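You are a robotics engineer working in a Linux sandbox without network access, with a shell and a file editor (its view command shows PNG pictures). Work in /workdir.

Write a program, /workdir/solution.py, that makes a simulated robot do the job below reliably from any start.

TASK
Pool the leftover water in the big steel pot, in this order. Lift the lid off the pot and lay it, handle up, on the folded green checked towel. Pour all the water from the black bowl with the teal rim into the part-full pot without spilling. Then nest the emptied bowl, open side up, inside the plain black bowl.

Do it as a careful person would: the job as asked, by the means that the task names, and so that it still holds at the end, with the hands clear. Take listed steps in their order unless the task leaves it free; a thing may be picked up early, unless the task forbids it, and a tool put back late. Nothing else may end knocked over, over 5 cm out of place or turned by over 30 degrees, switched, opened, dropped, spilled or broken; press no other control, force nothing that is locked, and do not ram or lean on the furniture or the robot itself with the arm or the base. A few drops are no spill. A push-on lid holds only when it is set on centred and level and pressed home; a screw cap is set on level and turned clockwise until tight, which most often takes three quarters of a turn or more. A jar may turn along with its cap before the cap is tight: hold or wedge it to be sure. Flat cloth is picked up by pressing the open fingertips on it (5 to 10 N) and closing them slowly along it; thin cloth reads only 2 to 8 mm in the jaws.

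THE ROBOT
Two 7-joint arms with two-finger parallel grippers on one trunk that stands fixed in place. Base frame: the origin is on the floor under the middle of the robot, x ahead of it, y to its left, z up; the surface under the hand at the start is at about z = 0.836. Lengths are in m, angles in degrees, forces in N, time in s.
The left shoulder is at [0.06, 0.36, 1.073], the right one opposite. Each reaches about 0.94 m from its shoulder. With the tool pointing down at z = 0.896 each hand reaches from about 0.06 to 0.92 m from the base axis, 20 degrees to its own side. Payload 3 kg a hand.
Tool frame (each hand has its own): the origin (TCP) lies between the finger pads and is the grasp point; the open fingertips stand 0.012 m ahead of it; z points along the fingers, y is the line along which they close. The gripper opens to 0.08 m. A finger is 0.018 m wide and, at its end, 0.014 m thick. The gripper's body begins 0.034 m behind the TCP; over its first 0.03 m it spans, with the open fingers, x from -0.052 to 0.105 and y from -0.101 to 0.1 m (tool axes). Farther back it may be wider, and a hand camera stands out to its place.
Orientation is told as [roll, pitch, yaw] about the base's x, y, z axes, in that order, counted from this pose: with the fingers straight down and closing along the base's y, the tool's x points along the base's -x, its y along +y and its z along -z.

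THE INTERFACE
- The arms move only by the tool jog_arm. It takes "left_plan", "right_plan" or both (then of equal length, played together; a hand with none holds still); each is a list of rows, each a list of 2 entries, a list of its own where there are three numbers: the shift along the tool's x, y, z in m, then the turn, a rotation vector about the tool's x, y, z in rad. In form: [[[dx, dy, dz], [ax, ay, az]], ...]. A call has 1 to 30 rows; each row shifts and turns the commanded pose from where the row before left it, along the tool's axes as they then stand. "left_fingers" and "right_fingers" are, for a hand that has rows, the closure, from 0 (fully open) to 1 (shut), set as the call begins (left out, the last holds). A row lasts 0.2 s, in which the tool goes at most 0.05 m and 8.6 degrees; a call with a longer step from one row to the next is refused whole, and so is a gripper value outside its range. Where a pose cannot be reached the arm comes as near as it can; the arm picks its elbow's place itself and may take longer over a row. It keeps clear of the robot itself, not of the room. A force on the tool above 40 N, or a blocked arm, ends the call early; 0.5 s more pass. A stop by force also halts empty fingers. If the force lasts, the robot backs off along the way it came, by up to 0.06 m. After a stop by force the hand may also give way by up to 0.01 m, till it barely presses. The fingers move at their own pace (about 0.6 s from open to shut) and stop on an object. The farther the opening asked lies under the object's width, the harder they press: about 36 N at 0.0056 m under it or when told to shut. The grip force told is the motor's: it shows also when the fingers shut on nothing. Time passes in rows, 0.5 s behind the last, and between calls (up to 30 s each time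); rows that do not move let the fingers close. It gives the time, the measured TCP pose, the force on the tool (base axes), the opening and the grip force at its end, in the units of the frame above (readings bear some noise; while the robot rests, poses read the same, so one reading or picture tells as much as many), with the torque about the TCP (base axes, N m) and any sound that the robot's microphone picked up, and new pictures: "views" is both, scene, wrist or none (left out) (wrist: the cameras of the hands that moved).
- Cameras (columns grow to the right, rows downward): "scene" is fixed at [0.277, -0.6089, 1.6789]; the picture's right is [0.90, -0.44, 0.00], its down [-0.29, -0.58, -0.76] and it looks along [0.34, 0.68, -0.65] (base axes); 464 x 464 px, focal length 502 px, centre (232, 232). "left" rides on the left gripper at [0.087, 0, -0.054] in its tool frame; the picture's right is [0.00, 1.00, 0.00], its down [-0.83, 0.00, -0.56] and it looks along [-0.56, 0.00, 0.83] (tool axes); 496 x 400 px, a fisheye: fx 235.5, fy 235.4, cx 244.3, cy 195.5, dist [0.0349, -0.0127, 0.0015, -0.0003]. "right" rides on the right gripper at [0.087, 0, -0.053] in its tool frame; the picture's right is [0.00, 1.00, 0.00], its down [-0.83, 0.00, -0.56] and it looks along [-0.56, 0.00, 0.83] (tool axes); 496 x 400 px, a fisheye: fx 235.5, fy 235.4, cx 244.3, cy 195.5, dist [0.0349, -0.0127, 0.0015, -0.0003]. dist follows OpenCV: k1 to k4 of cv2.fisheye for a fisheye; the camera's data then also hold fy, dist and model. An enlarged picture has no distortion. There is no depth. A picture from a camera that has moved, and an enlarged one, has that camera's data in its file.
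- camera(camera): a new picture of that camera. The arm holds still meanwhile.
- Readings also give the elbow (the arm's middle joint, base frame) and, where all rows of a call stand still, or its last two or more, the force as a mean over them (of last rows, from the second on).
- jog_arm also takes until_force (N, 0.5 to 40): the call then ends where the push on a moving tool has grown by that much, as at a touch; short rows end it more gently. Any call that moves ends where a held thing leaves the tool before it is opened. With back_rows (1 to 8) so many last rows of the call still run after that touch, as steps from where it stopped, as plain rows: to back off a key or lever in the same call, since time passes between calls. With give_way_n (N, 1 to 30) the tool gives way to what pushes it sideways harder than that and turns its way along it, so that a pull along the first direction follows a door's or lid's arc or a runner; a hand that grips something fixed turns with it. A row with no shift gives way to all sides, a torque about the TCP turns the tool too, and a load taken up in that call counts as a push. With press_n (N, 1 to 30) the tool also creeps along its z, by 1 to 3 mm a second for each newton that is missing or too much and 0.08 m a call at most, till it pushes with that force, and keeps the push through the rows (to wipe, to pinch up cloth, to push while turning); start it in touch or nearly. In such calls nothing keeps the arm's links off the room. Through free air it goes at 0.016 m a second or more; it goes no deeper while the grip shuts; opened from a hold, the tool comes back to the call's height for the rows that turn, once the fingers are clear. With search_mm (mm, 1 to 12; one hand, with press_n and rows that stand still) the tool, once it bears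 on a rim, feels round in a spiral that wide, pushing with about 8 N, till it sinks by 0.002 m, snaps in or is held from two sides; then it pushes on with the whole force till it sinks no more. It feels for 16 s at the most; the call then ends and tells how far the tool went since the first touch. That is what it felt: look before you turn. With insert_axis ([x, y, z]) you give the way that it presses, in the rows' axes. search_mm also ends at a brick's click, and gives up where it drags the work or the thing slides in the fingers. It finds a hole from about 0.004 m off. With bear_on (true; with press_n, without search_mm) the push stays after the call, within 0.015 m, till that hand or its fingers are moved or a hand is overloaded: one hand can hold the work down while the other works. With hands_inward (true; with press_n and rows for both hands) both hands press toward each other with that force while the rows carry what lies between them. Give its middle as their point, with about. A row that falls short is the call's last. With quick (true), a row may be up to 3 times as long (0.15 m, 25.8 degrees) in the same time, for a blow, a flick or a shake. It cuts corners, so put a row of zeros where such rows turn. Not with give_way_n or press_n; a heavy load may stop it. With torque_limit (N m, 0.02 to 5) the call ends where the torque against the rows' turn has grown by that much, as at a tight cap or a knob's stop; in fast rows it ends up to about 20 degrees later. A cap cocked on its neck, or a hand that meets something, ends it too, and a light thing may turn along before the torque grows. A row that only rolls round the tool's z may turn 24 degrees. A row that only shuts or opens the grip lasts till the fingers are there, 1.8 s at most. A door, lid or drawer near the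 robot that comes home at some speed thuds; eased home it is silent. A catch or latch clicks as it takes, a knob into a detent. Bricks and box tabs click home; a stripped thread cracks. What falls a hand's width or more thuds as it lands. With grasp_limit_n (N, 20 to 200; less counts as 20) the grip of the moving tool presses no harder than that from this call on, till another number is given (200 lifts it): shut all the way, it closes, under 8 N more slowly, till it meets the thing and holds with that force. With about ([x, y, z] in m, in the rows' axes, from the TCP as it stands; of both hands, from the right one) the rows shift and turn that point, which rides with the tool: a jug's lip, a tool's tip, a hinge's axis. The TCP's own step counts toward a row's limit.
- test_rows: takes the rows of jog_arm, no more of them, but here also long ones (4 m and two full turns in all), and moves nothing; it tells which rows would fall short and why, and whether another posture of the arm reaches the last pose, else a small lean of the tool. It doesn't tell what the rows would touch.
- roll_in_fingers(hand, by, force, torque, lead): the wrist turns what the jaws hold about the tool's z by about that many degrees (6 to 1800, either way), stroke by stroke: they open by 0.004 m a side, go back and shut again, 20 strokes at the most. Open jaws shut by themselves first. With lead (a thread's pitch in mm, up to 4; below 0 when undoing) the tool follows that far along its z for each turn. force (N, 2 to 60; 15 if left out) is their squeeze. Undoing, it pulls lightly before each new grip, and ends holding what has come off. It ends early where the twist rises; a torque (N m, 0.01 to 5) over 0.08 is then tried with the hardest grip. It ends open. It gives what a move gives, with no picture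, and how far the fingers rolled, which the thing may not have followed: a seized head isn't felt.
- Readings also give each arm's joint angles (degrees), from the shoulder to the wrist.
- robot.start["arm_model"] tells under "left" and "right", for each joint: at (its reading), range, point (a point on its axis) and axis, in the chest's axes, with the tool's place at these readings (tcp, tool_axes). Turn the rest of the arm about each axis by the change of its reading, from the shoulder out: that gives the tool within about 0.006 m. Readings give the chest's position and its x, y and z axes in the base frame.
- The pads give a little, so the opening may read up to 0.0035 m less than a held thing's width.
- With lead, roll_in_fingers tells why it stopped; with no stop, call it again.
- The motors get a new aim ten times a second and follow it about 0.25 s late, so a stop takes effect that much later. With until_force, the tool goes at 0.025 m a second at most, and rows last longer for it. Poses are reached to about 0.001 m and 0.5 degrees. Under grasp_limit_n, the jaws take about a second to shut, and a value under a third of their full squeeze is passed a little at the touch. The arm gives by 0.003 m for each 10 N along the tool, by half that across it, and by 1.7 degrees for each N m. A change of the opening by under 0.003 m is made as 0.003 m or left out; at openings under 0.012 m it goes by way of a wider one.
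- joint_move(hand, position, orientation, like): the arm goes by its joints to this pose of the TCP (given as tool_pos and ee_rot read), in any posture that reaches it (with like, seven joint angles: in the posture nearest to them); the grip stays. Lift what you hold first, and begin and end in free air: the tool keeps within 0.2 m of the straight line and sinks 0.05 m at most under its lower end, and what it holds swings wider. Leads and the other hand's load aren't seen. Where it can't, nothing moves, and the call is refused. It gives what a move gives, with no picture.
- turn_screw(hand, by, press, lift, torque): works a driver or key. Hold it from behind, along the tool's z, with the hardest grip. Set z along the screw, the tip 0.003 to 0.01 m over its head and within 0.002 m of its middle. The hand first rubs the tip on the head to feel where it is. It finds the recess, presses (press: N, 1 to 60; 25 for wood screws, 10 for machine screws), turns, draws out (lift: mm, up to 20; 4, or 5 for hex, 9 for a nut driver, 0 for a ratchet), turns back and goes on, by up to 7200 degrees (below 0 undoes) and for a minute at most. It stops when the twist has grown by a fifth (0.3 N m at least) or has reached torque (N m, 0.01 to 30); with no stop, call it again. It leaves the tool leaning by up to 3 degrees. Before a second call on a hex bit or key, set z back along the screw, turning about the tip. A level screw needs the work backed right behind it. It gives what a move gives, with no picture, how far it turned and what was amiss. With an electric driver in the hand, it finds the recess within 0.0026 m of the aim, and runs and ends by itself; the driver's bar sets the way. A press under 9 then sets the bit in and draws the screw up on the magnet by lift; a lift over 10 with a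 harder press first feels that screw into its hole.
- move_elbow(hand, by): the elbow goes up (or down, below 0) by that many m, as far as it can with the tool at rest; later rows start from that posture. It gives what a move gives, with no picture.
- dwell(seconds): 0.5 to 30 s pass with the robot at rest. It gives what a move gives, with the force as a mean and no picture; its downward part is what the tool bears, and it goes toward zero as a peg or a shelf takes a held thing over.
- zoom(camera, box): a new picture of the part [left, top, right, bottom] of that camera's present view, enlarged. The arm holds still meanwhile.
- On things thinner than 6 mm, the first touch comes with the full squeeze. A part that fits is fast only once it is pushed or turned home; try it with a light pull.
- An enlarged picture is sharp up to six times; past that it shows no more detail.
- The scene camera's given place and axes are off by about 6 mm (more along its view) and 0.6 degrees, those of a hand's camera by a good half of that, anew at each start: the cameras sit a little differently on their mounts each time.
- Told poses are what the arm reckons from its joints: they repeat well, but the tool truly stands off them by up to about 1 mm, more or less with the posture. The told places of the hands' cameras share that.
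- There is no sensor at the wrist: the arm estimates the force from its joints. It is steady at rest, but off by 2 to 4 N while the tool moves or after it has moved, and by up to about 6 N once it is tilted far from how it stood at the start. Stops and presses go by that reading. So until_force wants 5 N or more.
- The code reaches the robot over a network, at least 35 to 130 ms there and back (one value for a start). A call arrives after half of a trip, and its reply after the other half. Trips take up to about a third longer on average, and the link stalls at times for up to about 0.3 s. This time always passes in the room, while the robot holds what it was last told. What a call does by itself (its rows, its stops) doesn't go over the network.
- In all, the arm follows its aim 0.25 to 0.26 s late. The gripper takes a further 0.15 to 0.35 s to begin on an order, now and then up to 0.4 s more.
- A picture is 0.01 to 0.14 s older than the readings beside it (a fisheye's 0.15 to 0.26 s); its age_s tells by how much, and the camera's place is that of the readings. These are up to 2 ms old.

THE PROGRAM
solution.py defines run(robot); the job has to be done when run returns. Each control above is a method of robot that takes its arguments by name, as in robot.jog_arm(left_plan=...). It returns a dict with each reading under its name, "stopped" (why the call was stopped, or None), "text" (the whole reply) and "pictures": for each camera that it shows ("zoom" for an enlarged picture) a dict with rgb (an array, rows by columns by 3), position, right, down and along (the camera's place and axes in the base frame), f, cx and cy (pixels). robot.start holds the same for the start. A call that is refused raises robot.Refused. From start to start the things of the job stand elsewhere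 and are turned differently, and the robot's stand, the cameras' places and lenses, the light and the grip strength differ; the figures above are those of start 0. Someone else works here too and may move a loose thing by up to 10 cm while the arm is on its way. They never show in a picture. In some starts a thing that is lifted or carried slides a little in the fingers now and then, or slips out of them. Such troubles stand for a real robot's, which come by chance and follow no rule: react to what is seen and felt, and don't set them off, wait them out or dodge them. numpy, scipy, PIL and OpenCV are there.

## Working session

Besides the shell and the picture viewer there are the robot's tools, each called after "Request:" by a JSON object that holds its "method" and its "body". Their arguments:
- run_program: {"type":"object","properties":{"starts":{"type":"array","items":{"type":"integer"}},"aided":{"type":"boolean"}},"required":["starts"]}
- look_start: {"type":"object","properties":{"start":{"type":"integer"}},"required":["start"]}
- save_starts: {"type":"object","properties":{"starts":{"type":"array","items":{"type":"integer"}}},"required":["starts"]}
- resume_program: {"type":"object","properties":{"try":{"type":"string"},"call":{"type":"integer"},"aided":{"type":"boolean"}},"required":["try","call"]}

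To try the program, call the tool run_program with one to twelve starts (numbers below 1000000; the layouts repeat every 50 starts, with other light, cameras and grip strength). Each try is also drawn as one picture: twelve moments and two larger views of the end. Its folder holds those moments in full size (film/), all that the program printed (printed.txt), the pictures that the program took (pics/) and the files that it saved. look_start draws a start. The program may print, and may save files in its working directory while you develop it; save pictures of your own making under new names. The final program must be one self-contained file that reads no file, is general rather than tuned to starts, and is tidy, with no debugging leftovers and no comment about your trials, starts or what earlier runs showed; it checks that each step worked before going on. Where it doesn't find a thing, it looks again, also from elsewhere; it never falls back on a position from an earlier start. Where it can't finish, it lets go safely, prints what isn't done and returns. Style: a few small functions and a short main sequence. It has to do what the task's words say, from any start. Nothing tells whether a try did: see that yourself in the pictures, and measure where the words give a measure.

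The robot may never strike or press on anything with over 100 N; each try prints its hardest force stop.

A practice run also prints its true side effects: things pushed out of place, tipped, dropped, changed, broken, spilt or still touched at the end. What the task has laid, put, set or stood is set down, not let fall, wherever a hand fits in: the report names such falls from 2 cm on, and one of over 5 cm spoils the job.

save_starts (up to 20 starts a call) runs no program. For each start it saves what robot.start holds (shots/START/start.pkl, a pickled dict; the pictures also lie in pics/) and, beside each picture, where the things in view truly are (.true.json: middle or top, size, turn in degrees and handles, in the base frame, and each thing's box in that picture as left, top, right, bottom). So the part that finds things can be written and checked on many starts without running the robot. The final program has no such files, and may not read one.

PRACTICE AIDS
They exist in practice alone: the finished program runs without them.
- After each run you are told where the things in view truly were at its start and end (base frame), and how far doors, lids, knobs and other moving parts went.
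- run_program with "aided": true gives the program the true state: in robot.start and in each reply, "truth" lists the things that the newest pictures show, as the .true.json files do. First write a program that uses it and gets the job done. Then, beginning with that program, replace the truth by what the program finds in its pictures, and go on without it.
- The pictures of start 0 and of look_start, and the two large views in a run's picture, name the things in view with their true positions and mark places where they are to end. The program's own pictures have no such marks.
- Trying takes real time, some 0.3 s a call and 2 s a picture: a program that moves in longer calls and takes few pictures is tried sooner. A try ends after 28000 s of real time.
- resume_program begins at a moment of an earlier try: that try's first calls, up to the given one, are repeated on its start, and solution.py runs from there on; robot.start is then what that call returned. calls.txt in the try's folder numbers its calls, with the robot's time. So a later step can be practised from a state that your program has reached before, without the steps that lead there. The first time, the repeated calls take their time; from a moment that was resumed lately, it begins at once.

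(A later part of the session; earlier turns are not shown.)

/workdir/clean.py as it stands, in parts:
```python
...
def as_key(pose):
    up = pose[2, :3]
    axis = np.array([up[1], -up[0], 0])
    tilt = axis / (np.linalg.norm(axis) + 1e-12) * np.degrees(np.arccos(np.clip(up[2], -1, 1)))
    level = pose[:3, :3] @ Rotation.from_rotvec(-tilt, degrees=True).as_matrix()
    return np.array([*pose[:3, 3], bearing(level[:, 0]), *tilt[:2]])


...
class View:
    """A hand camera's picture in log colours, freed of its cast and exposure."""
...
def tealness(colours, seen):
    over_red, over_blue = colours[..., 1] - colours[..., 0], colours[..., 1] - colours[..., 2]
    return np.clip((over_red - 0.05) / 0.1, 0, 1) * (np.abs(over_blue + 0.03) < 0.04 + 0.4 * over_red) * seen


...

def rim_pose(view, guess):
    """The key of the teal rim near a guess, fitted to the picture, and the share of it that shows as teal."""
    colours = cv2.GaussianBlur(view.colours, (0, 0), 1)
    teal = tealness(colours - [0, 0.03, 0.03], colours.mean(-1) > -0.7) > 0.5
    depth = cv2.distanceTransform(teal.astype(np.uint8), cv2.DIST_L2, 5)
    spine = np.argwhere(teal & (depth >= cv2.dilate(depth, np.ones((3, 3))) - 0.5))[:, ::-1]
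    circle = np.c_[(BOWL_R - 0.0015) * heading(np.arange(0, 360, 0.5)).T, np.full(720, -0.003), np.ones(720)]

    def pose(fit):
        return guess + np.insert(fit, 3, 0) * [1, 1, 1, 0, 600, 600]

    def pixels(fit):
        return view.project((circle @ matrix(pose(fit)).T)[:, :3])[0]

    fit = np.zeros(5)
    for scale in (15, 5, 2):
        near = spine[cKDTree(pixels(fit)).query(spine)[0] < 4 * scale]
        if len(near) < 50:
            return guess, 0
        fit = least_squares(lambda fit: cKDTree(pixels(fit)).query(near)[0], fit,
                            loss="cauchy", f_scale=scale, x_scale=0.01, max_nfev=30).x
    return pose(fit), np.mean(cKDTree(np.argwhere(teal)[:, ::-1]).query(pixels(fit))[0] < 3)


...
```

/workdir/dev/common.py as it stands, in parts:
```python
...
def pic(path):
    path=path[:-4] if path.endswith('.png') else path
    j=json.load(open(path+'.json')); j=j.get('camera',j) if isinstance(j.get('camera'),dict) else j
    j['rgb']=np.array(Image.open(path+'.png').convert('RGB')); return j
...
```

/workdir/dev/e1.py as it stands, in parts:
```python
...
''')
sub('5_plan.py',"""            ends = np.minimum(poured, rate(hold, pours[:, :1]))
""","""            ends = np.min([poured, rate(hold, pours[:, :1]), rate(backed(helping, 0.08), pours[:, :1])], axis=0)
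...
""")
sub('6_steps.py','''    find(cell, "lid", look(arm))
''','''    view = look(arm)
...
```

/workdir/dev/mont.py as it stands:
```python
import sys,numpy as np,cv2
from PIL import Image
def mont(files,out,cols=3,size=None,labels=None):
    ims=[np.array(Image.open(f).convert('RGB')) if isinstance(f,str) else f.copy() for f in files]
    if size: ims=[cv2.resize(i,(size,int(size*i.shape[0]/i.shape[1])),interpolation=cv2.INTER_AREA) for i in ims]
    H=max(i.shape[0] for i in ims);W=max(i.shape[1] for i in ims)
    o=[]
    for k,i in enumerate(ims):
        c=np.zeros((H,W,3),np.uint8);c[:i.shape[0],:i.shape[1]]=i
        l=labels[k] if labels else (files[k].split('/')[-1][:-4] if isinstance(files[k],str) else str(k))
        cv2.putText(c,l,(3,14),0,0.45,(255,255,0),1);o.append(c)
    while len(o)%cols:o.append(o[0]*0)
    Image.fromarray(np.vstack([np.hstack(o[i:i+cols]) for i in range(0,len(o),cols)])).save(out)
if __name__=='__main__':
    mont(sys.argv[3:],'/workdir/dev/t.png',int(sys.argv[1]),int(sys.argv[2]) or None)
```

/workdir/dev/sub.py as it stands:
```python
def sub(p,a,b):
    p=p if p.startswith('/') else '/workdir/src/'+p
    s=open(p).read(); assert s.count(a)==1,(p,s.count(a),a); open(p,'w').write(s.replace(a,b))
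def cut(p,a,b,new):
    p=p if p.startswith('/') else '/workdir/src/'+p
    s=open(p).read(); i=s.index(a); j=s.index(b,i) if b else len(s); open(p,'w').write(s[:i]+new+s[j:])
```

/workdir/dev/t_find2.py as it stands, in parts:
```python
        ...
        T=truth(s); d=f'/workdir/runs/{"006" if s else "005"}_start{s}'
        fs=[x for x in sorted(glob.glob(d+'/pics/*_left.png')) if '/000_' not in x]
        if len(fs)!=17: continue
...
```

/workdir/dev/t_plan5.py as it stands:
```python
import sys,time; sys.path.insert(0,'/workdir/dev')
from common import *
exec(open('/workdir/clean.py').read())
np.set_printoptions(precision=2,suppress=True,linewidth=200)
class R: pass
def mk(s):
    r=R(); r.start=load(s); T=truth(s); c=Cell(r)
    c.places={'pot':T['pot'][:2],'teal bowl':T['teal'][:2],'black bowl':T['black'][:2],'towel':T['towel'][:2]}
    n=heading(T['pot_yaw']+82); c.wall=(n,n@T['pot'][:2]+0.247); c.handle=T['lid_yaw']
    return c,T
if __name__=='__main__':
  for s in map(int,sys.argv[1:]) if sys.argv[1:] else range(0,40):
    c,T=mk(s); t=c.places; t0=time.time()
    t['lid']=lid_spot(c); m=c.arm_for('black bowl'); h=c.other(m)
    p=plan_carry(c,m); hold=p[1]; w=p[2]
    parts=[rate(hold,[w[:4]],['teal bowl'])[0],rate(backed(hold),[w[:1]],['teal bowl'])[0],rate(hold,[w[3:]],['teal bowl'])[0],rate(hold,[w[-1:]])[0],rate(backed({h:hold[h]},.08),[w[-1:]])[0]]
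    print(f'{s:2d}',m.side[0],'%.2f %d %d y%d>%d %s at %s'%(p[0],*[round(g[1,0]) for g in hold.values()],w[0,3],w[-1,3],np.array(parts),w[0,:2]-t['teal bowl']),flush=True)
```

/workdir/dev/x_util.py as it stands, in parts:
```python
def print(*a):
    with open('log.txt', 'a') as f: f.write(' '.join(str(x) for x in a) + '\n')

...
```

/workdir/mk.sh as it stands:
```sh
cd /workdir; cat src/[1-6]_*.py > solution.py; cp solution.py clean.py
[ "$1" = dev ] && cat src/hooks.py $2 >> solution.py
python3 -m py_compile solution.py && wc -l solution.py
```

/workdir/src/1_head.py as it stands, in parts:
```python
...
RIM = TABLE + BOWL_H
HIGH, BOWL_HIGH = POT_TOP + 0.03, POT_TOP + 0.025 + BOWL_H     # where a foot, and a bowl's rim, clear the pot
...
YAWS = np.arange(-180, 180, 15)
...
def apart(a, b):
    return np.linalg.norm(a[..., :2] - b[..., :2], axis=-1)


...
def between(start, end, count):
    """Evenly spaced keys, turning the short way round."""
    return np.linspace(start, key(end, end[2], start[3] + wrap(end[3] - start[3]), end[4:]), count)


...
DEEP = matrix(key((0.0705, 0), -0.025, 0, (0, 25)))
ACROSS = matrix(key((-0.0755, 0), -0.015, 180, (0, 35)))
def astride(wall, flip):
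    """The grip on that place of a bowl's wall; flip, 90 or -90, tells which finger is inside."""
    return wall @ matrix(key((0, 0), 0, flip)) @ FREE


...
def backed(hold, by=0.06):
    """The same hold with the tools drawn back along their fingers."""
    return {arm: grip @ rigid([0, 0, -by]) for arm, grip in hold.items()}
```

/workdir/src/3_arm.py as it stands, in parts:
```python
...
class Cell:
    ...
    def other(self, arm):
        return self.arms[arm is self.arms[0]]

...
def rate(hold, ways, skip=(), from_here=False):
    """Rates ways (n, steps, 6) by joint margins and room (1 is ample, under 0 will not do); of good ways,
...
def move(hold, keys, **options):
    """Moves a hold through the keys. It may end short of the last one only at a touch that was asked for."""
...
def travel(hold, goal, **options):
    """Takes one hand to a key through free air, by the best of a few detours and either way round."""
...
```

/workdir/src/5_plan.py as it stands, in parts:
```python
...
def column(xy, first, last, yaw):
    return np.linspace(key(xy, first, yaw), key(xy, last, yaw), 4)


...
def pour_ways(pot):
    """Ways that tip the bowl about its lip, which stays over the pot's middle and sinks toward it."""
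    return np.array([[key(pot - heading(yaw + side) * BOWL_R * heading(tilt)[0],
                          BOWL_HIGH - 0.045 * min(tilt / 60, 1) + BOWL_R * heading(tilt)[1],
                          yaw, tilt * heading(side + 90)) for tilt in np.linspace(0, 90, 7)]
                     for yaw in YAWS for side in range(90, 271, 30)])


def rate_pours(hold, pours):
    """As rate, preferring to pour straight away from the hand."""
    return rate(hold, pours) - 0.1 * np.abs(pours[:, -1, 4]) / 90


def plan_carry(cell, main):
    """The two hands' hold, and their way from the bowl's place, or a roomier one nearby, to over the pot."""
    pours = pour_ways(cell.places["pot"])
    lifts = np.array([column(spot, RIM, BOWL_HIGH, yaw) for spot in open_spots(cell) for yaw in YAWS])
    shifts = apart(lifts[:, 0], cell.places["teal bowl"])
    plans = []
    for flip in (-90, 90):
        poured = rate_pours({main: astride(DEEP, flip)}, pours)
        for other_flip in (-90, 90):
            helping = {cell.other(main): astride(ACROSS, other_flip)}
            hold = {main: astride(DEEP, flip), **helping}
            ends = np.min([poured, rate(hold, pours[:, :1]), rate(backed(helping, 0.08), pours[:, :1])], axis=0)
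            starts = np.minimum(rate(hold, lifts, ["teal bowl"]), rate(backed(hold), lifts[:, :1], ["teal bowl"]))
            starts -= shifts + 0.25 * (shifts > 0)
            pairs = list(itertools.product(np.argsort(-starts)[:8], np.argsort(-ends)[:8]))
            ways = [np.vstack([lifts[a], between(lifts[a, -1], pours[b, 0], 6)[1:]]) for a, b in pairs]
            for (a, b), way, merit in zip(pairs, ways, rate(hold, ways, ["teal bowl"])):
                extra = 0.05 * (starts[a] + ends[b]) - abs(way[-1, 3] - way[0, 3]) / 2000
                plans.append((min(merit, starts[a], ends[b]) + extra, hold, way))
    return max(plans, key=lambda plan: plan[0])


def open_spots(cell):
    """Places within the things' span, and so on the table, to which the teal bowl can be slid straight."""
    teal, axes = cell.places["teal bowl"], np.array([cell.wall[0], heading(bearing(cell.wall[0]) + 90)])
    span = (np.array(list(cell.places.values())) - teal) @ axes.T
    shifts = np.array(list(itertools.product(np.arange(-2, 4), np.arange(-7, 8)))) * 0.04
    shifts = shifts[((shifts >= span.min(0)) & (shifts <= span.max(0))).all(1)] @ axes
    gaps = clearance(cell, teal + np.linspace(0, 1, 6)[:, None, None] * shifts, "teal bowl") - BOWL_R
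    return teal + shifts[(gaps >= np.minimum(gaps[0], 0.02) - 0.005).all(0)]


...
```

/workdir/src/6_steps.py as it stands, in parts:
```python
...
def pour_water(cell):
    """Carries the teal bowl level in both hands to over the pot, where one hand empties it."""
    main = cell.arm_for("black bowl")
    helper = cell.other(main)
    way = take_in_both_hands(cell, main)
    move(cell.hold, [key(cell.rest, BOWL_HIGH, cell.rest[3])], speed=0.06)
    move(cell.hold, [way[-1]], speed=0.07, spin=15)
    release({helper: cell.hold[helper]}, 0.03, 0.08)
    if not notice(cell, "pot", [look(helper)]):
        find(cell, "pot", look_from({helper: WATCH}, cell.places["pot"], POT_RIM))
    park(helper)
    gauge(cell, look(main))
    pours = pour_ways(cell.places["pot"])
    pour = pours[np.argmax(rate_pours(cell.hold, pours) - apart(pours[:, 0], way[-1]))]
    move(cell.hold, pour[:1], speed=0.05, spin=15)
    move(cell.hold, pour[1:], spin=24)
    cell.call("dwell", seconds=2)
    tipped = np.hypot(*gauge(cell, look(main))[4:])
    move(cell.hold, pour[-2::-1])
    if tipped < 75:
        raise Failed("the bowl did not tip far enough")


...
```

```bash
cd /workdir/dev && cat > e2.py <<'EOF'
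from sub import *
cut('5_plan.py','def plan_carry','def open_spots','''def shortlist(merits, ways):
    """The indices of the eight best ways, no two of which begin at the same yaw."""
    order = np.argsort(-merits)
    return order[np.sort(np.unique(ways[order, 0, 3], return_index=True)[1])[:8]]


def plan_carry(cell, main):
    """The two hands' hold, and their way from the bowl's place, or a roomier one nearby, to over the pot."""
    pours = pour_ways(cell.places["pot"])
    lifts = np.array([column(spot, RIM, BOWL_HIGH, yaw) for spot in open_spots(cell) for yaw in YAWS])
    shifts = apart(lifts[:, 0], cell.places["teal bowl"])
    plans = []
    for flip, other_flip in itertools.product((-90, 90), repeat=2):
        pouring, helping = {main: astride(DEEP, flip)}, {cell.other(main): astride(ACROSS, other_flip)}
        hold, poured = pouring | helping, rate_pours(pouring, pours)
        ends = np.minimum(rate(hold, pours[:, :1]), rate(backed(helping, 0.08), pours[:, :1]))
        ends = np.minimum(ends, poured.max()) - 0.3 * (poured < 0.5)
        starts = np.minimum(rate(hold, lifts, ["teal bowl"]), rate(backed(hold), lifts[:, :1], ["teal bowl"]))
        starts -= shifts + 0.25 * (shifts > 0)
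        pairs = list(itertools.product(shortlist(starts, lifts), shortlist(ends, pours)))
        ways = [np.vstack([lifts[a], between(lifts[a, -1], pours[b, 0], 6)[1:]]) for a, b in pairs]
        for (a, b), way, merit in zip(pairs, ways, rate(hold, ways, ["teal bowl"])):
            extra = 0.05 * (starts[a] + ends[b]) - abs(way[-1, 3] - way[0, 3]) / 2000
            plans.append((min(merit, starts[a], ends[b]) + extra, hold, way))
    return max(plans, key=lambda plan: plan[0])


''')
sub('6_steps.py',"""    pour = pours[np.argmax(rate_pours(cell.hold, pours) - apart(pours[:, 0], way[-1]))]
    move(cell.hold, pour[:1], speed=0.05, spin=15)
""","""    pour = pours[np.argmax(rate_pours(cell.hold, pours) - apart(pours[:, 0], way[-1]))]
    travel(cell.hold, pour[0], speed=0.05, spin=15)
""")
EOF
python3 e2.py; cd ..; bash mk.sh dev; python3 dev/t_plan5.py | awk '{printf "%s%s", $0, (NR%2?"  ||  ":"\n")}'
```

```text
983 solution.py
 0 l 0.36 1 -1 y45>60 [0.31 0.49 0.92 0.93 0.92] at [0. 0.]  ||   1 l 0.96 1 -1 y15>60 [0.9  0.89 0.91 0.9  0.92] at [0. 0.]
 2 l 0.97 1 -1 y15>75 [0.94 0.96 0.95 0.94 0.9 ] at [0. 0.]  ||   3 l 0.61 1 -1 y15>15 [0.92 0.92 0.96 0.93 0.95] at [0.   0.12]
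 4 l 0.96 1 -1 y15>75 [0.94 0.94 0.95 0.94 0.9 ] at [0. 0.]  ||   5 l 0.55 -1 1 y-165>-210 [0.89 0.87 0.98 0.99 0.95] at [0.   0.12]
 6 l 0.67 1 -1 y15>60 [0.92 0.91 0.93 0.93 0.92] at [0.   0.04]  ||   7 l 0.62 1 -1 y15>15 [0.94 0.94 0.97 0.92 0.95] at [0.04 0.12]
 8 l 0.87 1 -1 y30>60 [0.8  0.89 0.93 0.88 0.91] at [0. 0.]  ||   9 l 0.90 1 -1 y0>60 [0.85 0.89 0.95 0.92 0.92] at [0. 0.]
10 l 0.98 1 -1 y30>60 [0.92 0.91 0.93 0.92 0.92] at [0. 0.]  ||  11 l 0.66 1 -1 y0>60 [0.91 0.9  0.92 0.91 0.93] at [0. 0.]
12 l 0.94 1 -1 y15>75 [0.9  0.88 0.93 0.92 0.89] at [0. 0.]  ||  13 l 0.63 1 -1 y0>75 [0.93 0.92 0.94 0.92 0.88] at [0.   0.08]
14 l 0.96 1 -1 y15>60 [0.92 0.92 0.92 0.89 0.91] at [0. 0.]  ||  15 l 0.96 1 -1 y15>75 [0.95 0.95 0.95 0.94 0.9 ] at [0. 0.]
16 l 0.72 1 -1 y15>60 [0.95 0.97 0.95 0.91 0.91] at [ 0.   -0.04]  ||  17 l 0.55 1 -1 y15>30 [0.92 0.92 0.94 0.87 0.9 ] at [0.04 0.16]
18 l 0.68 1 -1 y30>60 [0.79 0.62 0.9  0.93 0.93] at [0. 0.]  ||  19 l 0.77 1 -1 y30>60 [0.71 0.89 0.91 0.89 0.92] at [0. 0.]
20 l 0.96 1 -1 y30>60 [0.91 0.9  0.93 0.89 0.92] at [0. 0.]  ||  21 l 0.95 1 -1 y15>60 [0.9  0.89 0.92 0.89 0.91] at [0. 0.]
22 l 0.86 1 -1 y-15>75 [0.84 0.97 0.94 0.9  0.87] at [0. 0.]  ||  23 l 0.96 1 -1 y30>60 [0.89 0.89 0.91 0.89 0.91] at [0. 0.]
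24 l 0.54 1 -1 y0>60 [0.92 0.91 0.92 0.9  0.92] at [0.   0.16]  ||  25 l 0.63 -1 1 y-165>-255 [0.93 0.94 0.98 0.97 1.01] at [0.   0.08]
26 l 0.95 1 -1 y15>60 [0.9  0.89 0.92 0.89 0.92] at [0. 0.]  ||  27 l 0.77 1 1 y90>90 [0.68 0.72 0.99 1.   1.01] at [0. 0.]
28 l 0.62 1 -1 y15>30 [0.92 0.91 0.93 0.87 0.9 ] at [0.04 0.08]  ||  29 l 0.65 1 -1 y15>15 [0.92 0.92 0.97 0.93 0.95] at [0.   0.08]
30 l 0.61 1 -1 y30>30 [0.84 0.89 0.93 0.87 0.89] at [0.   0.04]  ||  31 l 0.50 1 -1 y15>15 [0.74 0.8  0.92 0.9  0.91] at [ 0.   -0.04]
32 l 0.67 1 -1 y15>15 [0.95 0.94 0.98 0.91 0.92] at [ 0.   -0.08]  ||  33 l 0.48 1 -1 y0>30 [0.94 0.94 0.94 0.86 0.87] at [0.04 0.24]
34 l 0.98 1 -1 y15>60 [0.93 0.93 0.94 0.92 0.91] at [0. 0.]  ||  35 l 0.59 1 -1 y0>30 [0.96 0.98 0.96 0.87 0.9 ] at [0.   0.16]
36 l 0.57 1 -1 y15>15 [0.93 0.92 0.96 0.92 0.95] at [0.   0.16]  ||  37 l 0.97 1 -1 y15>75 [0.93 0.93 0.95 0.94 0.91] at [0. 0.]
38 l 0.66 1 -1 y0>60 [0.91 0.9  0.92 0.89 0.92] at [0.   0.04]  ||  39 l 0.66 1 -1 y15>15 [0.93 0.94 0.97 0.93 0.94] at [-0.04 -0.08]
```

```bash
cd /workdir/dev && python3 - <<'EOF'
from sub import *
sub('5_plan.py',"extra = 0.05 * (starts[a] + ends[b])","extra = 0.15 * (starts[a] + ends[b])")
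EOF
cd ..; bash mk.sh dev; python3 dev/t_plan5.py 3 7 11 17 28 29 33 39
```

```text
983 solution.py
 3 l 0.75 1 -1 y15>60 [0.92 0.92 0.93 0.92 0.92] at [0.   0.12]
 7 l 0.76 1 -1 y15>60 [0.94 0.94 0.94 0.92 0.92] at [0.04 0.12]
11 l 0.81 1 -1 y0>60 [0.91 0.9  0.92 0.91 0.93] at [0. 0.]
17 l 0.69 1 -1 y15>75 [0.92 0.92 0.94 0.94 0.91] at [0.04 0.16]
28 l 0.77 1 -1 y0>75 [0.95 0.98 0.95 0.95 0.91] at [0.   0.12]
29 l 0.80 1 -1 y15>60 [0.92 0.92 0.94 0.92 0.92] at [0.   0.08]
33 l 0.61 1 -1 y0>75 [0.94 0.94 0.94 0.92 0.88] at [0.04 0.24]
39 l 0.80 1 -1 y15>60 [0.93 0.94 0.94 0.92 0.91] at [-0.04 -0.08]
```

Request:
{"method": "run_program", "body": {"starts": [11,5,12,13,14,27], "aided": true}}

```text
start 11: the program ran to its end; ended at 179 s after 69 calls; force stops 0; side effects: none; picture: runs/025_start11/film.png
truly, at the start (base frame, m): pot lid middle [0.597, -0.269, 1.026], turned -175.0 degrees; folded tea towel middle [0.878, 0.016, 0.844], turned 64.0 degrees; plastic bowl middle [0.499, -0.015, 0.869], turned 136.0 degrees; stock pot middle [0.597, -0.269, 0.942], turned -127.0 degrees; black bowl top [0.725, 0.244, 0.84], turned -52.0 degrees
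truly, at the end (base frame, m): pot lid middle [0.877, 0.014, 0.87], turned 150.0 degrees; plastic bowl middle [0.728, 0.239, 0.877], turned -119.0 degrees; stock pot middle [0.597, -0.269, 0.942], turned -127.0 degrees; black bowl top [0.728, 0.239, 0.84], turned -52.0 degrees

start 5: the program ran to its end; ended at 472 s after 158 calls; force stops 0; side effects: none; picture: runs/025_start5/film.png
truly, at the start (base frame, m): pot lid middle [0.562, -0.218, 1.026], turned -130.0 degrees; folded tea towel middle [0.595, 0.162, 0.844], turned 48.0 degrees; plastic bowl middle [0.281, -0.097, 0.869], turned -95.0 degrees; stock pot middle [0.562, -0.218, 0.942], turned -82.0 degrees; black bowl top [0.297, 0.228, 0.84], turned -37.0 degrees
truly, at the end (base frame, m): pot lid middle [0.598, 0.166, 0.87], turned -135.0 degrees; plastic bowl middle [0.301, 0.009, 0.869], turned -86.0 degrees; stock pot middle [0.562, -0.218, 0.942], turned -82.0 degrees; black bowl top [0.297, 0.228, 0.84], turned -37.0 degrees; rag bag middle [0.62, 0.72, 0.962], turned -70.0 degrees
pour_water: an arm did not get where it was sent; trying again
pour_water: the bowl is not to be seen in the hand; trying again
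pour_water: the teal bowl has been moved; trying again
Not done: pour_water, nest_bowl (the bowl is not to be seen in the hand)

start 12: the program ran to its end; ended at 295 s after 107 calls; force stops 0; side effects: none; picture: runs/025_start12/film.png
truly, at the start (base frame, m): pot lid middle [0.612, -0.168, 1.026], turned -130.0 degrees; folded tea towel middle [0.748, 0.292, 0.844], turned 0.0 degrees; plastic bowl middle [0.347, 0.068, 0.869], turned 94.0 degrees; stock pot middle [0.612, -0.168, 0.942], turned -82.0 degrees; black bowl top [0.368, 0.312, 0.84], turned -105.0 degrees
truly, at the end (base frame, m): pot lid middle [0.715, 0.282, 0.87], turned 0.0 degrees; plastic bowl middle [0.366, 0.303, 0.877], turned 147.0 degrees; stock pot middle [0.612, -0.168, 0.942], turned -82.0 degrees; black bowl top [0.366, 0.303, 0.84], turned -100.0 degrees
pour_water: an arm did not get where it was sent; trying again

start 13: the program ran to its end; ended at 187 s after 71 calls; force stops 0; side effects: none; picture: runs/025_start13/film.png
truly, at the start (base frame, m): pot lid middle [0.612, -0.168, 1.026], turned -130.0 degrees; folded tea towel middle [0.715, 0.357, 0.844], turned -22.0 degrees; plastic bowl middle [0.32, -0.015, 0.869], turned -88.0 degrees; stock pot middle [0.612, -0.168, 0.942], turned -82.0 degrees; black bowl top [0.325, 0.385, 0.84], turned -80.0 degrees
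truly, at the end (base frame, m): pot lid middle [0.714, 0.346, 0.87], turned 31.0 degrees; plastic bowl middle [0.318, 0.377, 0.878], turned -84.0 degrees; stock pot middle [0.612, -0.168, 0.942], turned -82.0 degrees; black bowl top [0.318, 0.377, 0.84], turned -81.0 degrees; plastic bowl middle [0.318, 0.377, 0.869], turned -81.0 degrees

start 14: the program ran to its end; ended at 183 s after 70 calls; force stops 0; side effects: none; picture: runs/025_start14/film.png
truly, at the start (base frame, m): pot lid middle [0.562, -0.168, 1.026], turned -130.0 degrees; folded tea towel middle [0.658, 0.391, 0.844], turned 61.0 degrees; plastic bowl middle [0.287, 0.12, 0.869], turned -157.0 degrees; stock pot middle [0.562, -0.168, 0.942], turned -82.0 degrees; black bowl top [0.357, 0.363, 0.84], turned 49.0 degrees
truly, at the end (base frame, m): pot lid middle [0.646, 0.382, 0.87], turned 0.0 degrees; plastic bowl middle [0.356, 0.352, 0.879], turned -102.0 degrees; stock pot middle [0.562, -0.168, 0.942], turned -82.0 degrees; black bowl top [0.355, 0.35, 0.84], turned 56.0 degrees; plastic bowl middle [0.355, 0.35, 0.869], turned 56.0 degrees

start 27: the program ran to its end; ended at 176 s after 68 calls; force stops 0; side effects: none; picture: runs/025_start27/film.png
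truly, at the start (base frame, m): pot lid middle [0.612, -0.068, 1.026], turned -130.0 degrees; folded tea towel middle [0.727, 0.306, 0.844], turned -52.0 degrees; plastic bowl middle [0.418, 0.272, 0.869], turned -111.0 degrees; stock pot middle [0.612, -0.068, 0.942], turned -82.0 degrees; black bowl top [0.518, 0.567, 0.84], turned 115.0 degrees
truly, at the end (base frame, m): pot lid middle [0.718, 0.309, 0.87], turned 0.0 degrees; plastic bowl middle [0.523, 0.566, 0.877], turned -86.0 degrees; stock pot middle [0.612, -0.068, 0.942], turned -82.0 degrees; black bowl top [0.524, 0.566, 0.84], turned 117.0 degrees; plastic bowl middle [0.524, 0.566, 0.869], turned 117.0 degrees
```

```bash
cd /workdir; sed -n 8,60p runs/025_start5/log.txt | cut -c1-200; echo; sed -n 13,32p runs/025_start12/log.txt | cut -c1-200; grep -h "see.* pot" runs/025_start{11,13,14,27}/log.txt | cut -c1-100 | awk 'NR%4==0'
```

```text
  see 11 pot True [0.56] [ 0.565 -0.224] err [ 3. -6.] handle 48/-130.0
  see 13 pot True [0.44] [ 0.565 -0.223] err [ 3. -5.] handle 49/-130.0
close_on 16 r p[ 0.565 -0.223  1.035] F[-1.3, 1.1, 1.2] w0.0066 q[20, -7, -6, 136, 12, 40, -44]
lower 20 r p[0.598 0.164 0.879] F[0.8, 0.0, -0.2] w0.0066 q[40, 42, 5, 90, -5, 33, 3]
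release 22 r p[0.587 0.153 0.937] F[0.1, 0.5, 0.2] w0.0396 q[39, 34, 6, 94, -5, 37, 3]
  see 24 lid True [0.71] [0.603 0.162] err [ 5. -4.] handle 44/-135.0
  see 24 towel False [0.] [0.562 0.122] err [-33. -40.] 
DONE lay_lid 24 clock 64.2 52s lid [0.598, 0.166, 0.87] t0 towel [0.595, 0.162, 0.844] t0 teal [0.281, -0.097, 0.869] t0 black [0.297, 0.228, 0.869] t0
plan_carry 0.69 [-1, 1] [   0.281    0.023    0.901 -165.       0.       0.   ] [   0.493   -0.265    1.137 -210.       0.      -0.   ] 3.0s
  see 28 teal bowl True [0.81] [ 0.279 -0.099] err [-2. -2.] 
  see 30 teal bowl True [0.66] [ 0.273 -0.097] err [-8.  0.] 
close_on 33 l p[ 0.206 -0.116  0.876] F[-0.5, -3.9, 3.8] w0.004 q[24, 22, 56, 132, -58, 54, 47]
close_on 39 r p[0.354 0.042 0.885] F[-2.6, 2.8, 0.2] w0.0076 q[55, 23, -8, 115, 22, 73, -69]
   ! 43 jog_arm  ["right hand out of reach, approached as far as the arm can: row 1 (row 1: the arm can't take that pose from this posture; short by 0.0 m and 3.0 degree"]
release 44 r p[ 0.595 -0.325  1.19 ] F[-1.1, 1.8, -1.0] w0.03 q[25, 18, -34, 79, 23, 115, -65]
  see 45 pot True [0.5] [ 0.566 -0.229] err [  4. -11.] handle 44/-82.0
FAILED in pour_water an arm did not get where it was sent
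lower 50 l p[0.213 0.004 0.876] F[-1.8, -2.7, -2.5] w0.004 q[9, -7, 64, 157, -39, 31, 32]
  see 62 lid True [0.88 0.39 0.63 0.89] [0.6   0.162] err [ 2. -4.] handle 45/-135.0
  see 62 black bowl True [0.57 0.23 0.48 0.73] [0.3   0.227] err [ 3. -1.] 
  see 62 towel False [0. 0. 0. 0.] [ 0.736 -0.516] err [ 141. -678.] 
  see 62 pot True [0.21 0.7  0.21 0.25] [ 0.555 -0.233] err [ -7. -15.] handle 45/-82.0
  see 62 teal bowl True [0.38 0.33 0.87 0.75] [0.286 0.023] err [ 2. -5.] 
survey 62 wall 0 0.250 35s
plan_carry 1.11 [-1, 1] [   0.286    0.023    0.901 -165.       0.       0.   ] [   0.483   -0.275    1.137 -210.       0.      -0.   ] 4.6s
  see 66 teal bowl True [0.8] [0.283 0.027] err [-1. -1.] 
  see 68 teal bowl True [0.63] [0.281 0.028] err [-3.  0.] 
close_on 71 l p[0.213 0.01  0.876] F[-2.3, -3.0, 2.0] w0.0032 q[37, -4, 35, 157, -44, 33, 36]
close_on 76 r p[0.354 0.048 0.885] F[-1.9, 0.5, 0.5] w0.007 q[55, 23, -7, 114, 21, 73, -69]
release 81 r p[ 0.588 -0.336  1.187] F[-0.6, 1.3, -0.1] w0.0304 q[22, 18, -32, 79, 23, 118, -67]
  see 82 pot True [0.45] [ 0.567 -0.228] err [  5. -10.] handle 45/-82.0
  rim [  0.484  -0.271   1.144 150.      1.693   4.185] 0.62 off [0. 3. 6. 0. 1. 4.] teal [0.486, -0.273, 1.104] t2 black [0.297, 0.228, 0.869] t0
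  rim [  0.574  -0.223   1.179 149.982  88.996 -34.715] 0.23 off [ 7.  4.  3.  0. 11. 10.] teal [0.533, -0.247, 1.175] t89 black [0.297, 0.228, 0.869] t0
FAILED in pour_water the bowl is not to be seen in the hand
lower 93 l p[0.213 0.008 0.879] F[-2.8, -1.3, 3.7] w0.0028 q[33, -5, 38, 157, -35, 31, 26]
  see 105 lid True [0.86 0.38 0.64 0.89] [0.601 0.163] err [ 3. -3.] handle 45/-135.0
  see 105 black bowl True [0.55 0.23 0.5  0.74] [0.301 0.228] err [4. 0.] 
  see 105 towel False [0. 0. 0. 0.] [0.62  0.112] err [ 25. -50.] 
  see 105 pot True [0.19 0.68 0.22 0.21] [ 0.556 -0.233] err [ -6. -15.] handle 45/-82.0
  see 105 teal bowl True [0.42 0.31 0.93 0.69] [0.282 0.027] err [ 2. -2.] 
survey 105 wall 0 0.250 29s
plan_carry 1.08 [-1, 1] [   0.282    0.027    0.901 -165.       0.       0.   ] [   0.484   -0.274    1.137 -210.       0.      -0.   ] 3.0s
  see 109 teal bowl True [0.83] [0.279 0.028] err [-1. -1.] 
  see 111 teal bowl True [0.53] [ 0.289 -0.064] err [-10.   4.] 
FAILED in pour_water the teal bowl has been moved
  see 121 lid True [0.88 0.39 0.65 0.88] [0.601 0.163] err [ 3. -3.] handle 46/-135.0
  see 121 black bowl True [0.7  0.23 0.61 0.76] [0.3   0.228] err [ 3. -0.] 
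  see 121 towel False [0. 0. 0. 0.] [ 0.766 -0.386] err [ 171. -548.] 
  see 121 pot True [0.2  0.7  0.21 0.18] [ 0.556 -0.232] err [ -6. -14.] handle 46/-82.0
  see 121 teal bowl True [0.26 0.57 0.9  0.79] [ 0.301 -0.072] err [ 2. -4.] 
survey 121 wall 0 0.250 31s
plan_carry 0.74 [-1, 1] [   0.301    0.008    0.901 -165.       0.       0.   ] [   0.484   -0.274    1.137 -210.       0.      -0.   ] 3.7s
  see 125 teal bowl True [0.81] [ 0.297 -0.069] err [-2. -1.] 

  see 24 lid True [0.88] [0.714 0.282] err [-1. -0.] handle -1/0.0
  see 24 towel False [0.] [0.684 0.286] err [-64.  -6.] 
DONE lay_lid 24 clock 63.9 57s lid [0.715, 0.282, 0.87] t0 towel [0.748, 0.292, 0.844] t0 teal [0.347, 0.068, 0.869] t0 black [0.368, 0.312, 0.869] t0
plan_carry 1.14 [1, -1] [0.346 0.067 0.901 0.    0.    0.   ] [ 0.671 -0.11   1.137 75.    -0.    -0.   ] 3.8s
  see 28 teal bowl True [0.86] [0.347 0.067] err [ 0. -1.] 
  see 30 teal bowl True [0.73] [0.348 0.068] err [1. 0.] 
close_on 33 l p[0.419 0.068 0.876] F[-0.1, -0.5, 1.2] w0.0046 q[15, 15, 19, 130, 11, 57, -63]
close_on 38 r p[0.274 0.067 0.885] F[2.9, -2.2, 1.3] w0.0069 q[-41, -18, 110, 146, -43, 22, 22]
   ! 42 jog_arm  ["right hand out of reach, approached as far as the arm can: row 1 (row 1: the arm can't take that pose from this posture; short by 0.0 m and 3.0 degree"]
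release 43 r p[ 0.64  -0.224  1.19 ] F[0.1, 1.2, 0.9] w0.0302 q[82, -7, -74, 109, 26, 62, -166]
  see 44 pot True [0.52] [ 0.62  -0.173] err [ 8. -5.] handle -1/-82.0
FAILED in pour_water an arm did not get where it was sent
lower 50 l p[0.419 0.068 0.877] F[0.6, -0.3, -2.3] w0.0029 q[15, 15, 20, 129, 11, 58, -62]
  see 62 lid True [0.83 0.25 0.3  0.86] [0.714 0.28 ] err [-1. -2.] handle 1/0.0
  see 62 black bowl True [0.72 0.17 0.81 0.54] [0.369 0.31 ] err [ 1. -2.] 
  see 62 towel False [0. 0. 0. 0.] [0.34  0.408] err [-408.  116.] 
  see 62 teal bowl True [0.67 0.39 0.88 0.76] [0.345 0.062] err [-0. -2.] 
  see 62 pot True [0.2  0.69 0.21 0.41] [ 0.6   -0.182] err [-12. -14.] handle 1/-82.0
survey 62 wall 0 0.255 28s
plan_carry 1.13 [1, -1] [0.345 0.062 0.901 0.    0.    0.   ] [ 0.659 -0.123  1.137 75.    -0.    -0.   ] 4.6s
  see 44 pot True [0.43] [ 0.599 -0.274] err [ 2. -5.] handle -33/-127.0
  see 46 pot True [0.57] [ 0.618 -0.169] err [ 6. -1.] handle 33/-82.0
  see 45 pot True [0.57] [ 0.562 -0.169] err [-0. -1.] handle -1/-82.0
  see 44 pot True [0.41] [ 0.611 -0.071] err [-1. -3.] handle -2/-82.0
```

View /workdir/runs/025_start5/film.png

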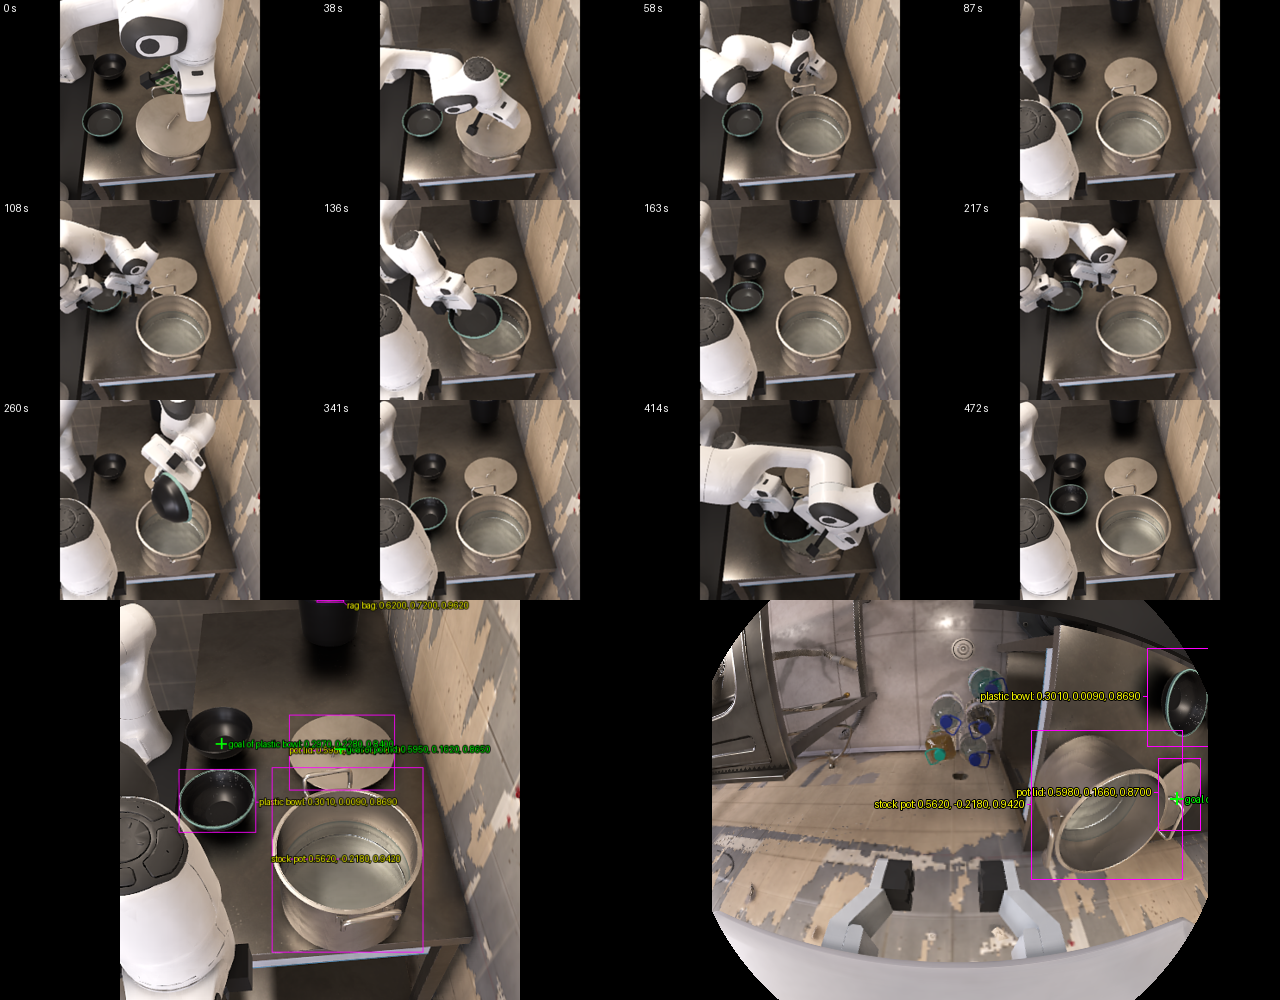

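```bash
cd /workdir; ls runs/025_start5/pics/*.png | xargs -n1 basename | tr '\n' ' '; sed -n 40,48p runs/025_start5/calls.txt; tail -12 runs/025_start5/log.txt | cut -c1-200
```

```text
000_left.png 000_right.png 000_scene.png 001_left.png 002_right.png 006_left.png 008_left.png 013_right.png 016_right.png 031_right.png 037_left.png 039_left.png 060_right.png 075_left.png 076_right.png 079_left.png 081_left.png 086_left.png 088_left.png 106_right.png 108_left.png 113_left.png 126_left.png 127_right.png 130_left.png 132_left.png 137_left.png 139_left.png 143_left.png 144_right.png 148_left.png 150_left.png 155_left.png 157_left.png 174_right.png 176_left.png 180_left.png 40 116.0 s jog_arm
41 121.0 s jog_arm
42 126.0 s jog_arm
43 128.6 s jog_arm
44 131.8 s jog_arm
45 131.9 s camera
46 136.2 s jog_arm
47 140.4 s jog_arm
48 144.7 s jog_arm
survey 121 wall 0 0.250 31s
plan_carry 0.74 [-1, 1] [   0.301    0.008    0.901 -165.       0.       0.   ] [   0.484   -0.274    1.137 -210.       0.      -0.   ] 3.7s
  see 125 teal bowl True [0.81] [ 0.297 -0.069] err [-2. -1.] 
  see 127 teal bowl True [0.67] [ 0.291 -0.068] err [-8.  0.] 
close_on 130 l p[ 0.224 -0.086  0.876] F[-2.0, -1.7, 0.6] w0.0028 q[72, 9, 3, 140, -43, 39, 35]
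close_on 136 r p[0.374 0.027 0.885] F[-2.4, -1.1, 1.1] w0.007 q[53, 24, -8, 114, 20, 74, -71]
release 141 r p[ 0.589 -0.335  1.188] F[-1.7, 2.6, 0.2] w0.0296 q[22, 18, -32, 79, 22, 118, -66]
  see 142 pot True [0.49] [ 0.565 -0.229] err [  3. -11.] handle 46/-82.0
  rim [  0.48   -0.273   1.146 150.      1.195   5.697] 0.62 off [-4.  0.  9.  0.  1.  5.] teal [0.485, -0.276, 1.107] t4 black [0.297, 0.228, 0.869] t0
  rim [  0.569  -0.226   1.18  149.945  86.725 -40.87 ] 0.20 off [3. 3. 5. 0. 8. 4.] teal [0.531, -0.25, 1.174] t90 black [0.297, 0.228, 0.869] t0
FAILED in pour_water the bowl is not to be seen in the hand
lower 153 l p[ 0.232 -0.01   0.881] F[-2.3, -0.8, 1.7] w0.0028 q[67, -1, 2, 153, -38, 33, 27]
```

```bash
cd /workdir; python3 dev/mont.py 4 400 runs/025_start5/pics/{060_right,108_left,113_left,139_left}.png
```

```text
(no output)
```

View /workdir/dev/t.png

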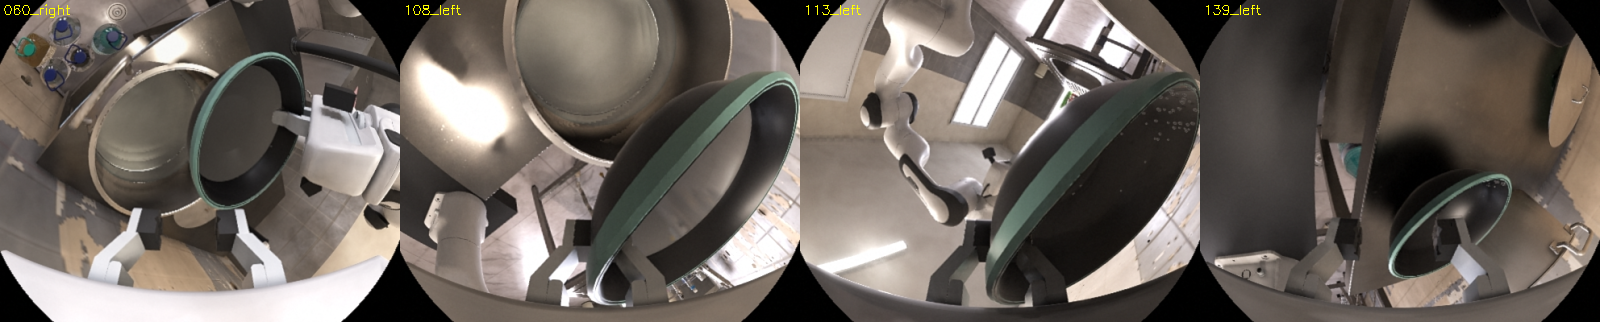

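```bash
cd /workdir; cat > solution.py <<'EOF'
def run(robot):
    print(robot.start["text"][:1500])
    r = robot.jog_arm(right_plan=[[[0,0,0],[0,0,0]]], right_fingers=0.625)
    print(r["text"][:1500])
    r = robot.jog_arm(right_plan=[[[0,0,0],[0,0,0]]]*2)
    print(r["text"][:1500])
EOF
```

```text
(no output)
```

Request:
{"method": "resume_program", "body": {"try": "025_start12", "call": 41}}

```text
start 12: the program ran to its end; ended at 120 s after 2 calls; force stops 0; side effects: black bowl is still touched; picture: runs/026_start12/film.png
truly, at the start (base frame, m): pot lid middle [0.612, -0.168, 1.026], turned -130.0 degrees; folded tea towel middle [0.748, 0.292, 0.844], turned 0.0 degrees; plastic bowl middle [0.347, 0.068, 0.869], turned 94.0 degrees; stock pot middle [0.612, -0.168, 0.942], turned -82.0 degrees; black bowl top [0.368, 0.312, 0.84], turned -105.0 degrees
truly, at the end (base frame, m): pot lid middle [0.715, 0.282, 0.87], turned 0.0 degrees; folded tea towel middle [0.748, 0.292, 0.844], turned 0.0 degrees; plastic bowl middle [0.677, -0.112, 1.102], turned 174.0 degrees; stock pot middle [0.612, -0.168, 0.942], turned -82.0 degrees; black bowl top [0.368, 0.312, 0.84], turned -105.0 degrees
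2.3]
left_moment: [0.51, -0.38, -0.2]
left_width: 0.0046
left_grip_force: 41.3
left_joint angles: [19.5, 34.1, 11.1, 67.7, 18.2, 73.6, 8.4]
left_elbow: [0.285, 0.2629, 1.2891]
right_tool_pos: [0.6523, -0.1837, 1.1192]
right_ee_rot: [-33.7, -0.2, 164.1]
right_force: [4.8, -0.3, -3.7]
right_moment: [-0.98, 0.2, -0.7]
right_width: 0.0064
right_grip_force: 41.0
right_joint angles: [78.3, 11.2, -72.7, 111.6, 49.3, 60.7, -180.6]
right_elbow: [0.1551, -0.292, 1.3781]
left joints allow a turn about the tool's z of: [230.0, -110.0]
right joints allow a turn about the tool's z of: [310.0, -30.0]
chest position: [0.0, 0.0001, 1.0729]
chest axes: [[1.0, 0.0, 0.0], [0.0, 1.0, 0.0], [0.0, 0.0, 1.0]]
clock: 118.9
left_tool_pos: [0.6892, -0.0422, 1.1111]
left_ee_rot: [-24.5, 0.1, -15.1]
left_force: [-1.6, -0.7, -2.9]
left_mean force: [-1.91, -0.41, -1.18]
left_moment: [0.41, -0.27, 0.35]
left_width: 0.0046
left_grip_force: 41.7
left_joint angles: [19.5, 34.5, 11.1, 67.3, 18.4, 73.8, 8.9]
left_elbow: [0.2859, 0.263, 1.2881]
right_tool_pos: [0.6534, -0.1842, 1.1177]
right_ee_rot: [-32.1, -0.6, 163.4]
right_force: [0.5, 1.0, 1.1]
right_mean force: [1.23, 0.95, 0.48]
right_moment: [-0.02, -0.11, 0.04]
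right_width: 0.0302
right_grip_force: 0.0
right_joint angles: [78.0, 12.2, -72.7, 111.0, 48.4, 61.3, -179.0]
right_elbow: [0.1559, -0.2879, 1.377]
right hand out of reach, approached as far as the arm can: row 1 (row 1: the arm can't take that pose from this posture; short by 0.0 m and 3.0 degrees)
right joints allow a turn about the tool's z of: [310.0, -30.0]
chest position: [0.0001, 0.0, 1.0729]
chest axes: [[1.0, 0.0, -0.0001], [0.0, 1.0, 0.0], [0.0001, 0.0, 1.0]]
clock: 119.9
left_tool_pos: [0.6892, -0.0423, 1.1114]
left_ee_rot: [-24.5, 0.1, -15.1]
left_force: [-1.7, -0.7, -3.1]
left_mean force: [-1.66, -0.57, -2.81]
left_moment: [0.39, -0.29, 0.37]
left_width: 0.0046
left_grip_force: 40.9
left_joint angles: [19.5, 34.4, 11.1, 67.3, 18.4, 73.8, 8.9]
left_elbow: [0.2859, 0.263, 1.2881]
right_tool_pos: [0.6535, -0.1842, 1.1177]
right_ee_rot: [-32.2, -0.7, 163.4]
right_force: [0.4, 1.0, 1.2]
right_mean force: [0.46, 1.03, 1.19]
right_moment: [-0.03, -0.11, 0.04]
right_width: 0.0302
right_grip_force: 0.1
right_joint angles: [78.0, 12.2, -72.7, 111.0, 48.4, 61.3, -179.0]
right_elbow: [0.1559, -0.2879, 1.377]
right joints allow a turn about the tool's z of: [310.0, -30.0]
chest position: [0.0001, 0.0, 1.0729]
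chest axes: [[1.0, 0.0, -0.0001], [0.0, 1.0, 0.0], [0.0001, 0.0, 1.0]]
```

```bash
cd /workdir; cat > dev/t_gate.py <<'EOF'
import sys,glob,time,os; sys.path.insert(0,'/workdir/dev')
from common import *
src=open('/workdir/clean.py').read()
A={};B={}
exec(src,A); exec(src.replace('colours.mean(-1) > -0.7','view.camera["rgb"][..., 1] > %s'%sys.argv[1]),B)
globals().update({k:v for k,v in A.items() if not k.startswith('__')})
np.set_printoptions(precision=3,suppress=True,linewidth=200)
def tool(j):
    C=np.array([j['right'],j['down'],j['along']]).T; M=np.array([[0,1,0],[-.829,0,-.559],[-.559,0,.829]]).T
    T=np.eye(4); T[:3,:3]=C@M.T; T[:3,3]=j['position']-T[:3,:3]@[0.087,0,-0.054]; return T
for d in sorted(glob.glob('runs/02[45]_start*')):
    out=[]
    for f in sorted(glob.glob(d+'/pics/*_left.png')):
        n=int(os.path.basename(f)[:3]); j=pic(f); T=tool(j)
        if n<55 or not (T[2,2]>-0.95): continue
        v=View(j); res=[]
        for flip in (-90,90):
            g=as_key(T@np.linalg.inv(astride(DEEP,flip)))
            if g[2]<1.08 or 12<np.hypot(*g[4:])<78 or np.hypot(*g[4:])>100: continue
            a,b=A['rim_pose'](v,g),B['rim_pose'](v,g); res.append((a[1],b[1],np.hypot(*g[4:]),1000*np.linalg.norm((a[0]-b[0])[:3])))
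        if res and max(res)[0]>0.1: out.append('%d:%.2f/%.2f t%.0f d%.0f'%(n,*max(res)))
    print(d[5:],' | '.join(out[:5]))
EOF
python3 dev/t_gate.py 40
```

```text
024_start1 63:0.53/0.53 t1 d0 | 69:0.86/0.87 t90 d1 | 73:0.83/0.83 t5 d0
024_start11 
024_start2 62:0.65/0.64 t1 d2 | 68:0.65/0.67 t92 d1 | 72:0.63/0.61 t4 d0
024_start24 65:0.64/0.65 t1 d3 | 71:0.74/0.79 t90 d3 | 75:0.77/0.77 t5 d0
024_start25 64:0.62/0.62 t1 d0 | 70:0.81/0.83 t91 d1 | 74:0.62/0.63 t2 d0
024_start33 65:0.55/0.54 t1 d0 | 70:0.53/0.55 t90 d3 | 74:0.66/0.66 t2 d1
024_start36 64:0.59/0.58 t1 d0 | 70:0.75/0.77 t93 d1 | 74:0.69/0.69 t4 d0
024_start5 
025_start11 62:0.68/0.68 t1 d0 | 68:0.63/0.72 t89 d0 | 72:0.71/0.71 t3 d0
025_start12 110:0.54/0.53 t1 d1 | 115:0.61/0.62 t89 d1 | 118:0.71/0.69 t1 d1
025_start13 64:0.63/0.61 t1 d3 | 69:0.57/0.59 t91 d2 | 73:0.51/0.51 t2 d1
025_start14 64:0.56/0.56 t1 d0 | 69:0.57/0.65 t88 d5 | 73:0.68/0.68 t1 d1
025_start27 61:0.54/0.54 t1 d0 | 66:0.83/0.86 t91 d1 | 70:0.85/0.85 t4 d0
025_start5 108:0.62/0.61 t1 d0 | 113:0.24/0.29 t91 d11 | 176:0.62/0.62 t1 d0 | 180:0.24/0.27 t92 d1
```

```bash
cd /workdir; cat > dev/t_mask.py <<'EOF'
import sys; sys.path.insert(0,'/workdir/dev')
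from common import *
from mont import mont
exec(open('/workdir/clean.py').read())
ims=[]
for f in ['025_start5/pics/113','025_start13/pics/073','024_start1/pics/063','025_start27/pics/061']:
    j=pic('runs/'+f+'_left.png'); v=View(j); c=cv2.GaussianBlur(v.colours,(0,0),1)
    teal=tealness(c-[0,0.03,0.03],j['rgb'][...,1]>40)>0.5
    im=j['rgb'].copy(); im[teal]=(255,0,255); ims.append(im)
    r=c[...,1]-c[...,0]; b=c[...,1]-c[...,2]; m=(r>0.12)&(j['rgb'][...,1]>40)
    print(f,m.sum(),teal.sum(),np.percentile(r[m],[10,50,90]).round(2),np.percentile(b[m],[10,50,90]).round(2))
mont(ims,'dev/t.png',4,400)
EOF
python3 dev/t_mask.py
```

```text
025_start5/pics/113 11468 10859 [0.15 0.21 0.26] [0.01 0.04 0.05]
025_start13/pics/073 10535 9635 [0.14 0.25 0.27] [-0.07  0.02  0.04]
024_start1/pics/063 12266 11975 [0.17 0.22 0.28] [-0.02  0.    0.03]
025_start27/pics/061 13047 12811 [0.17 0.24 0.28] [-0.02 -0.    0.02]
```

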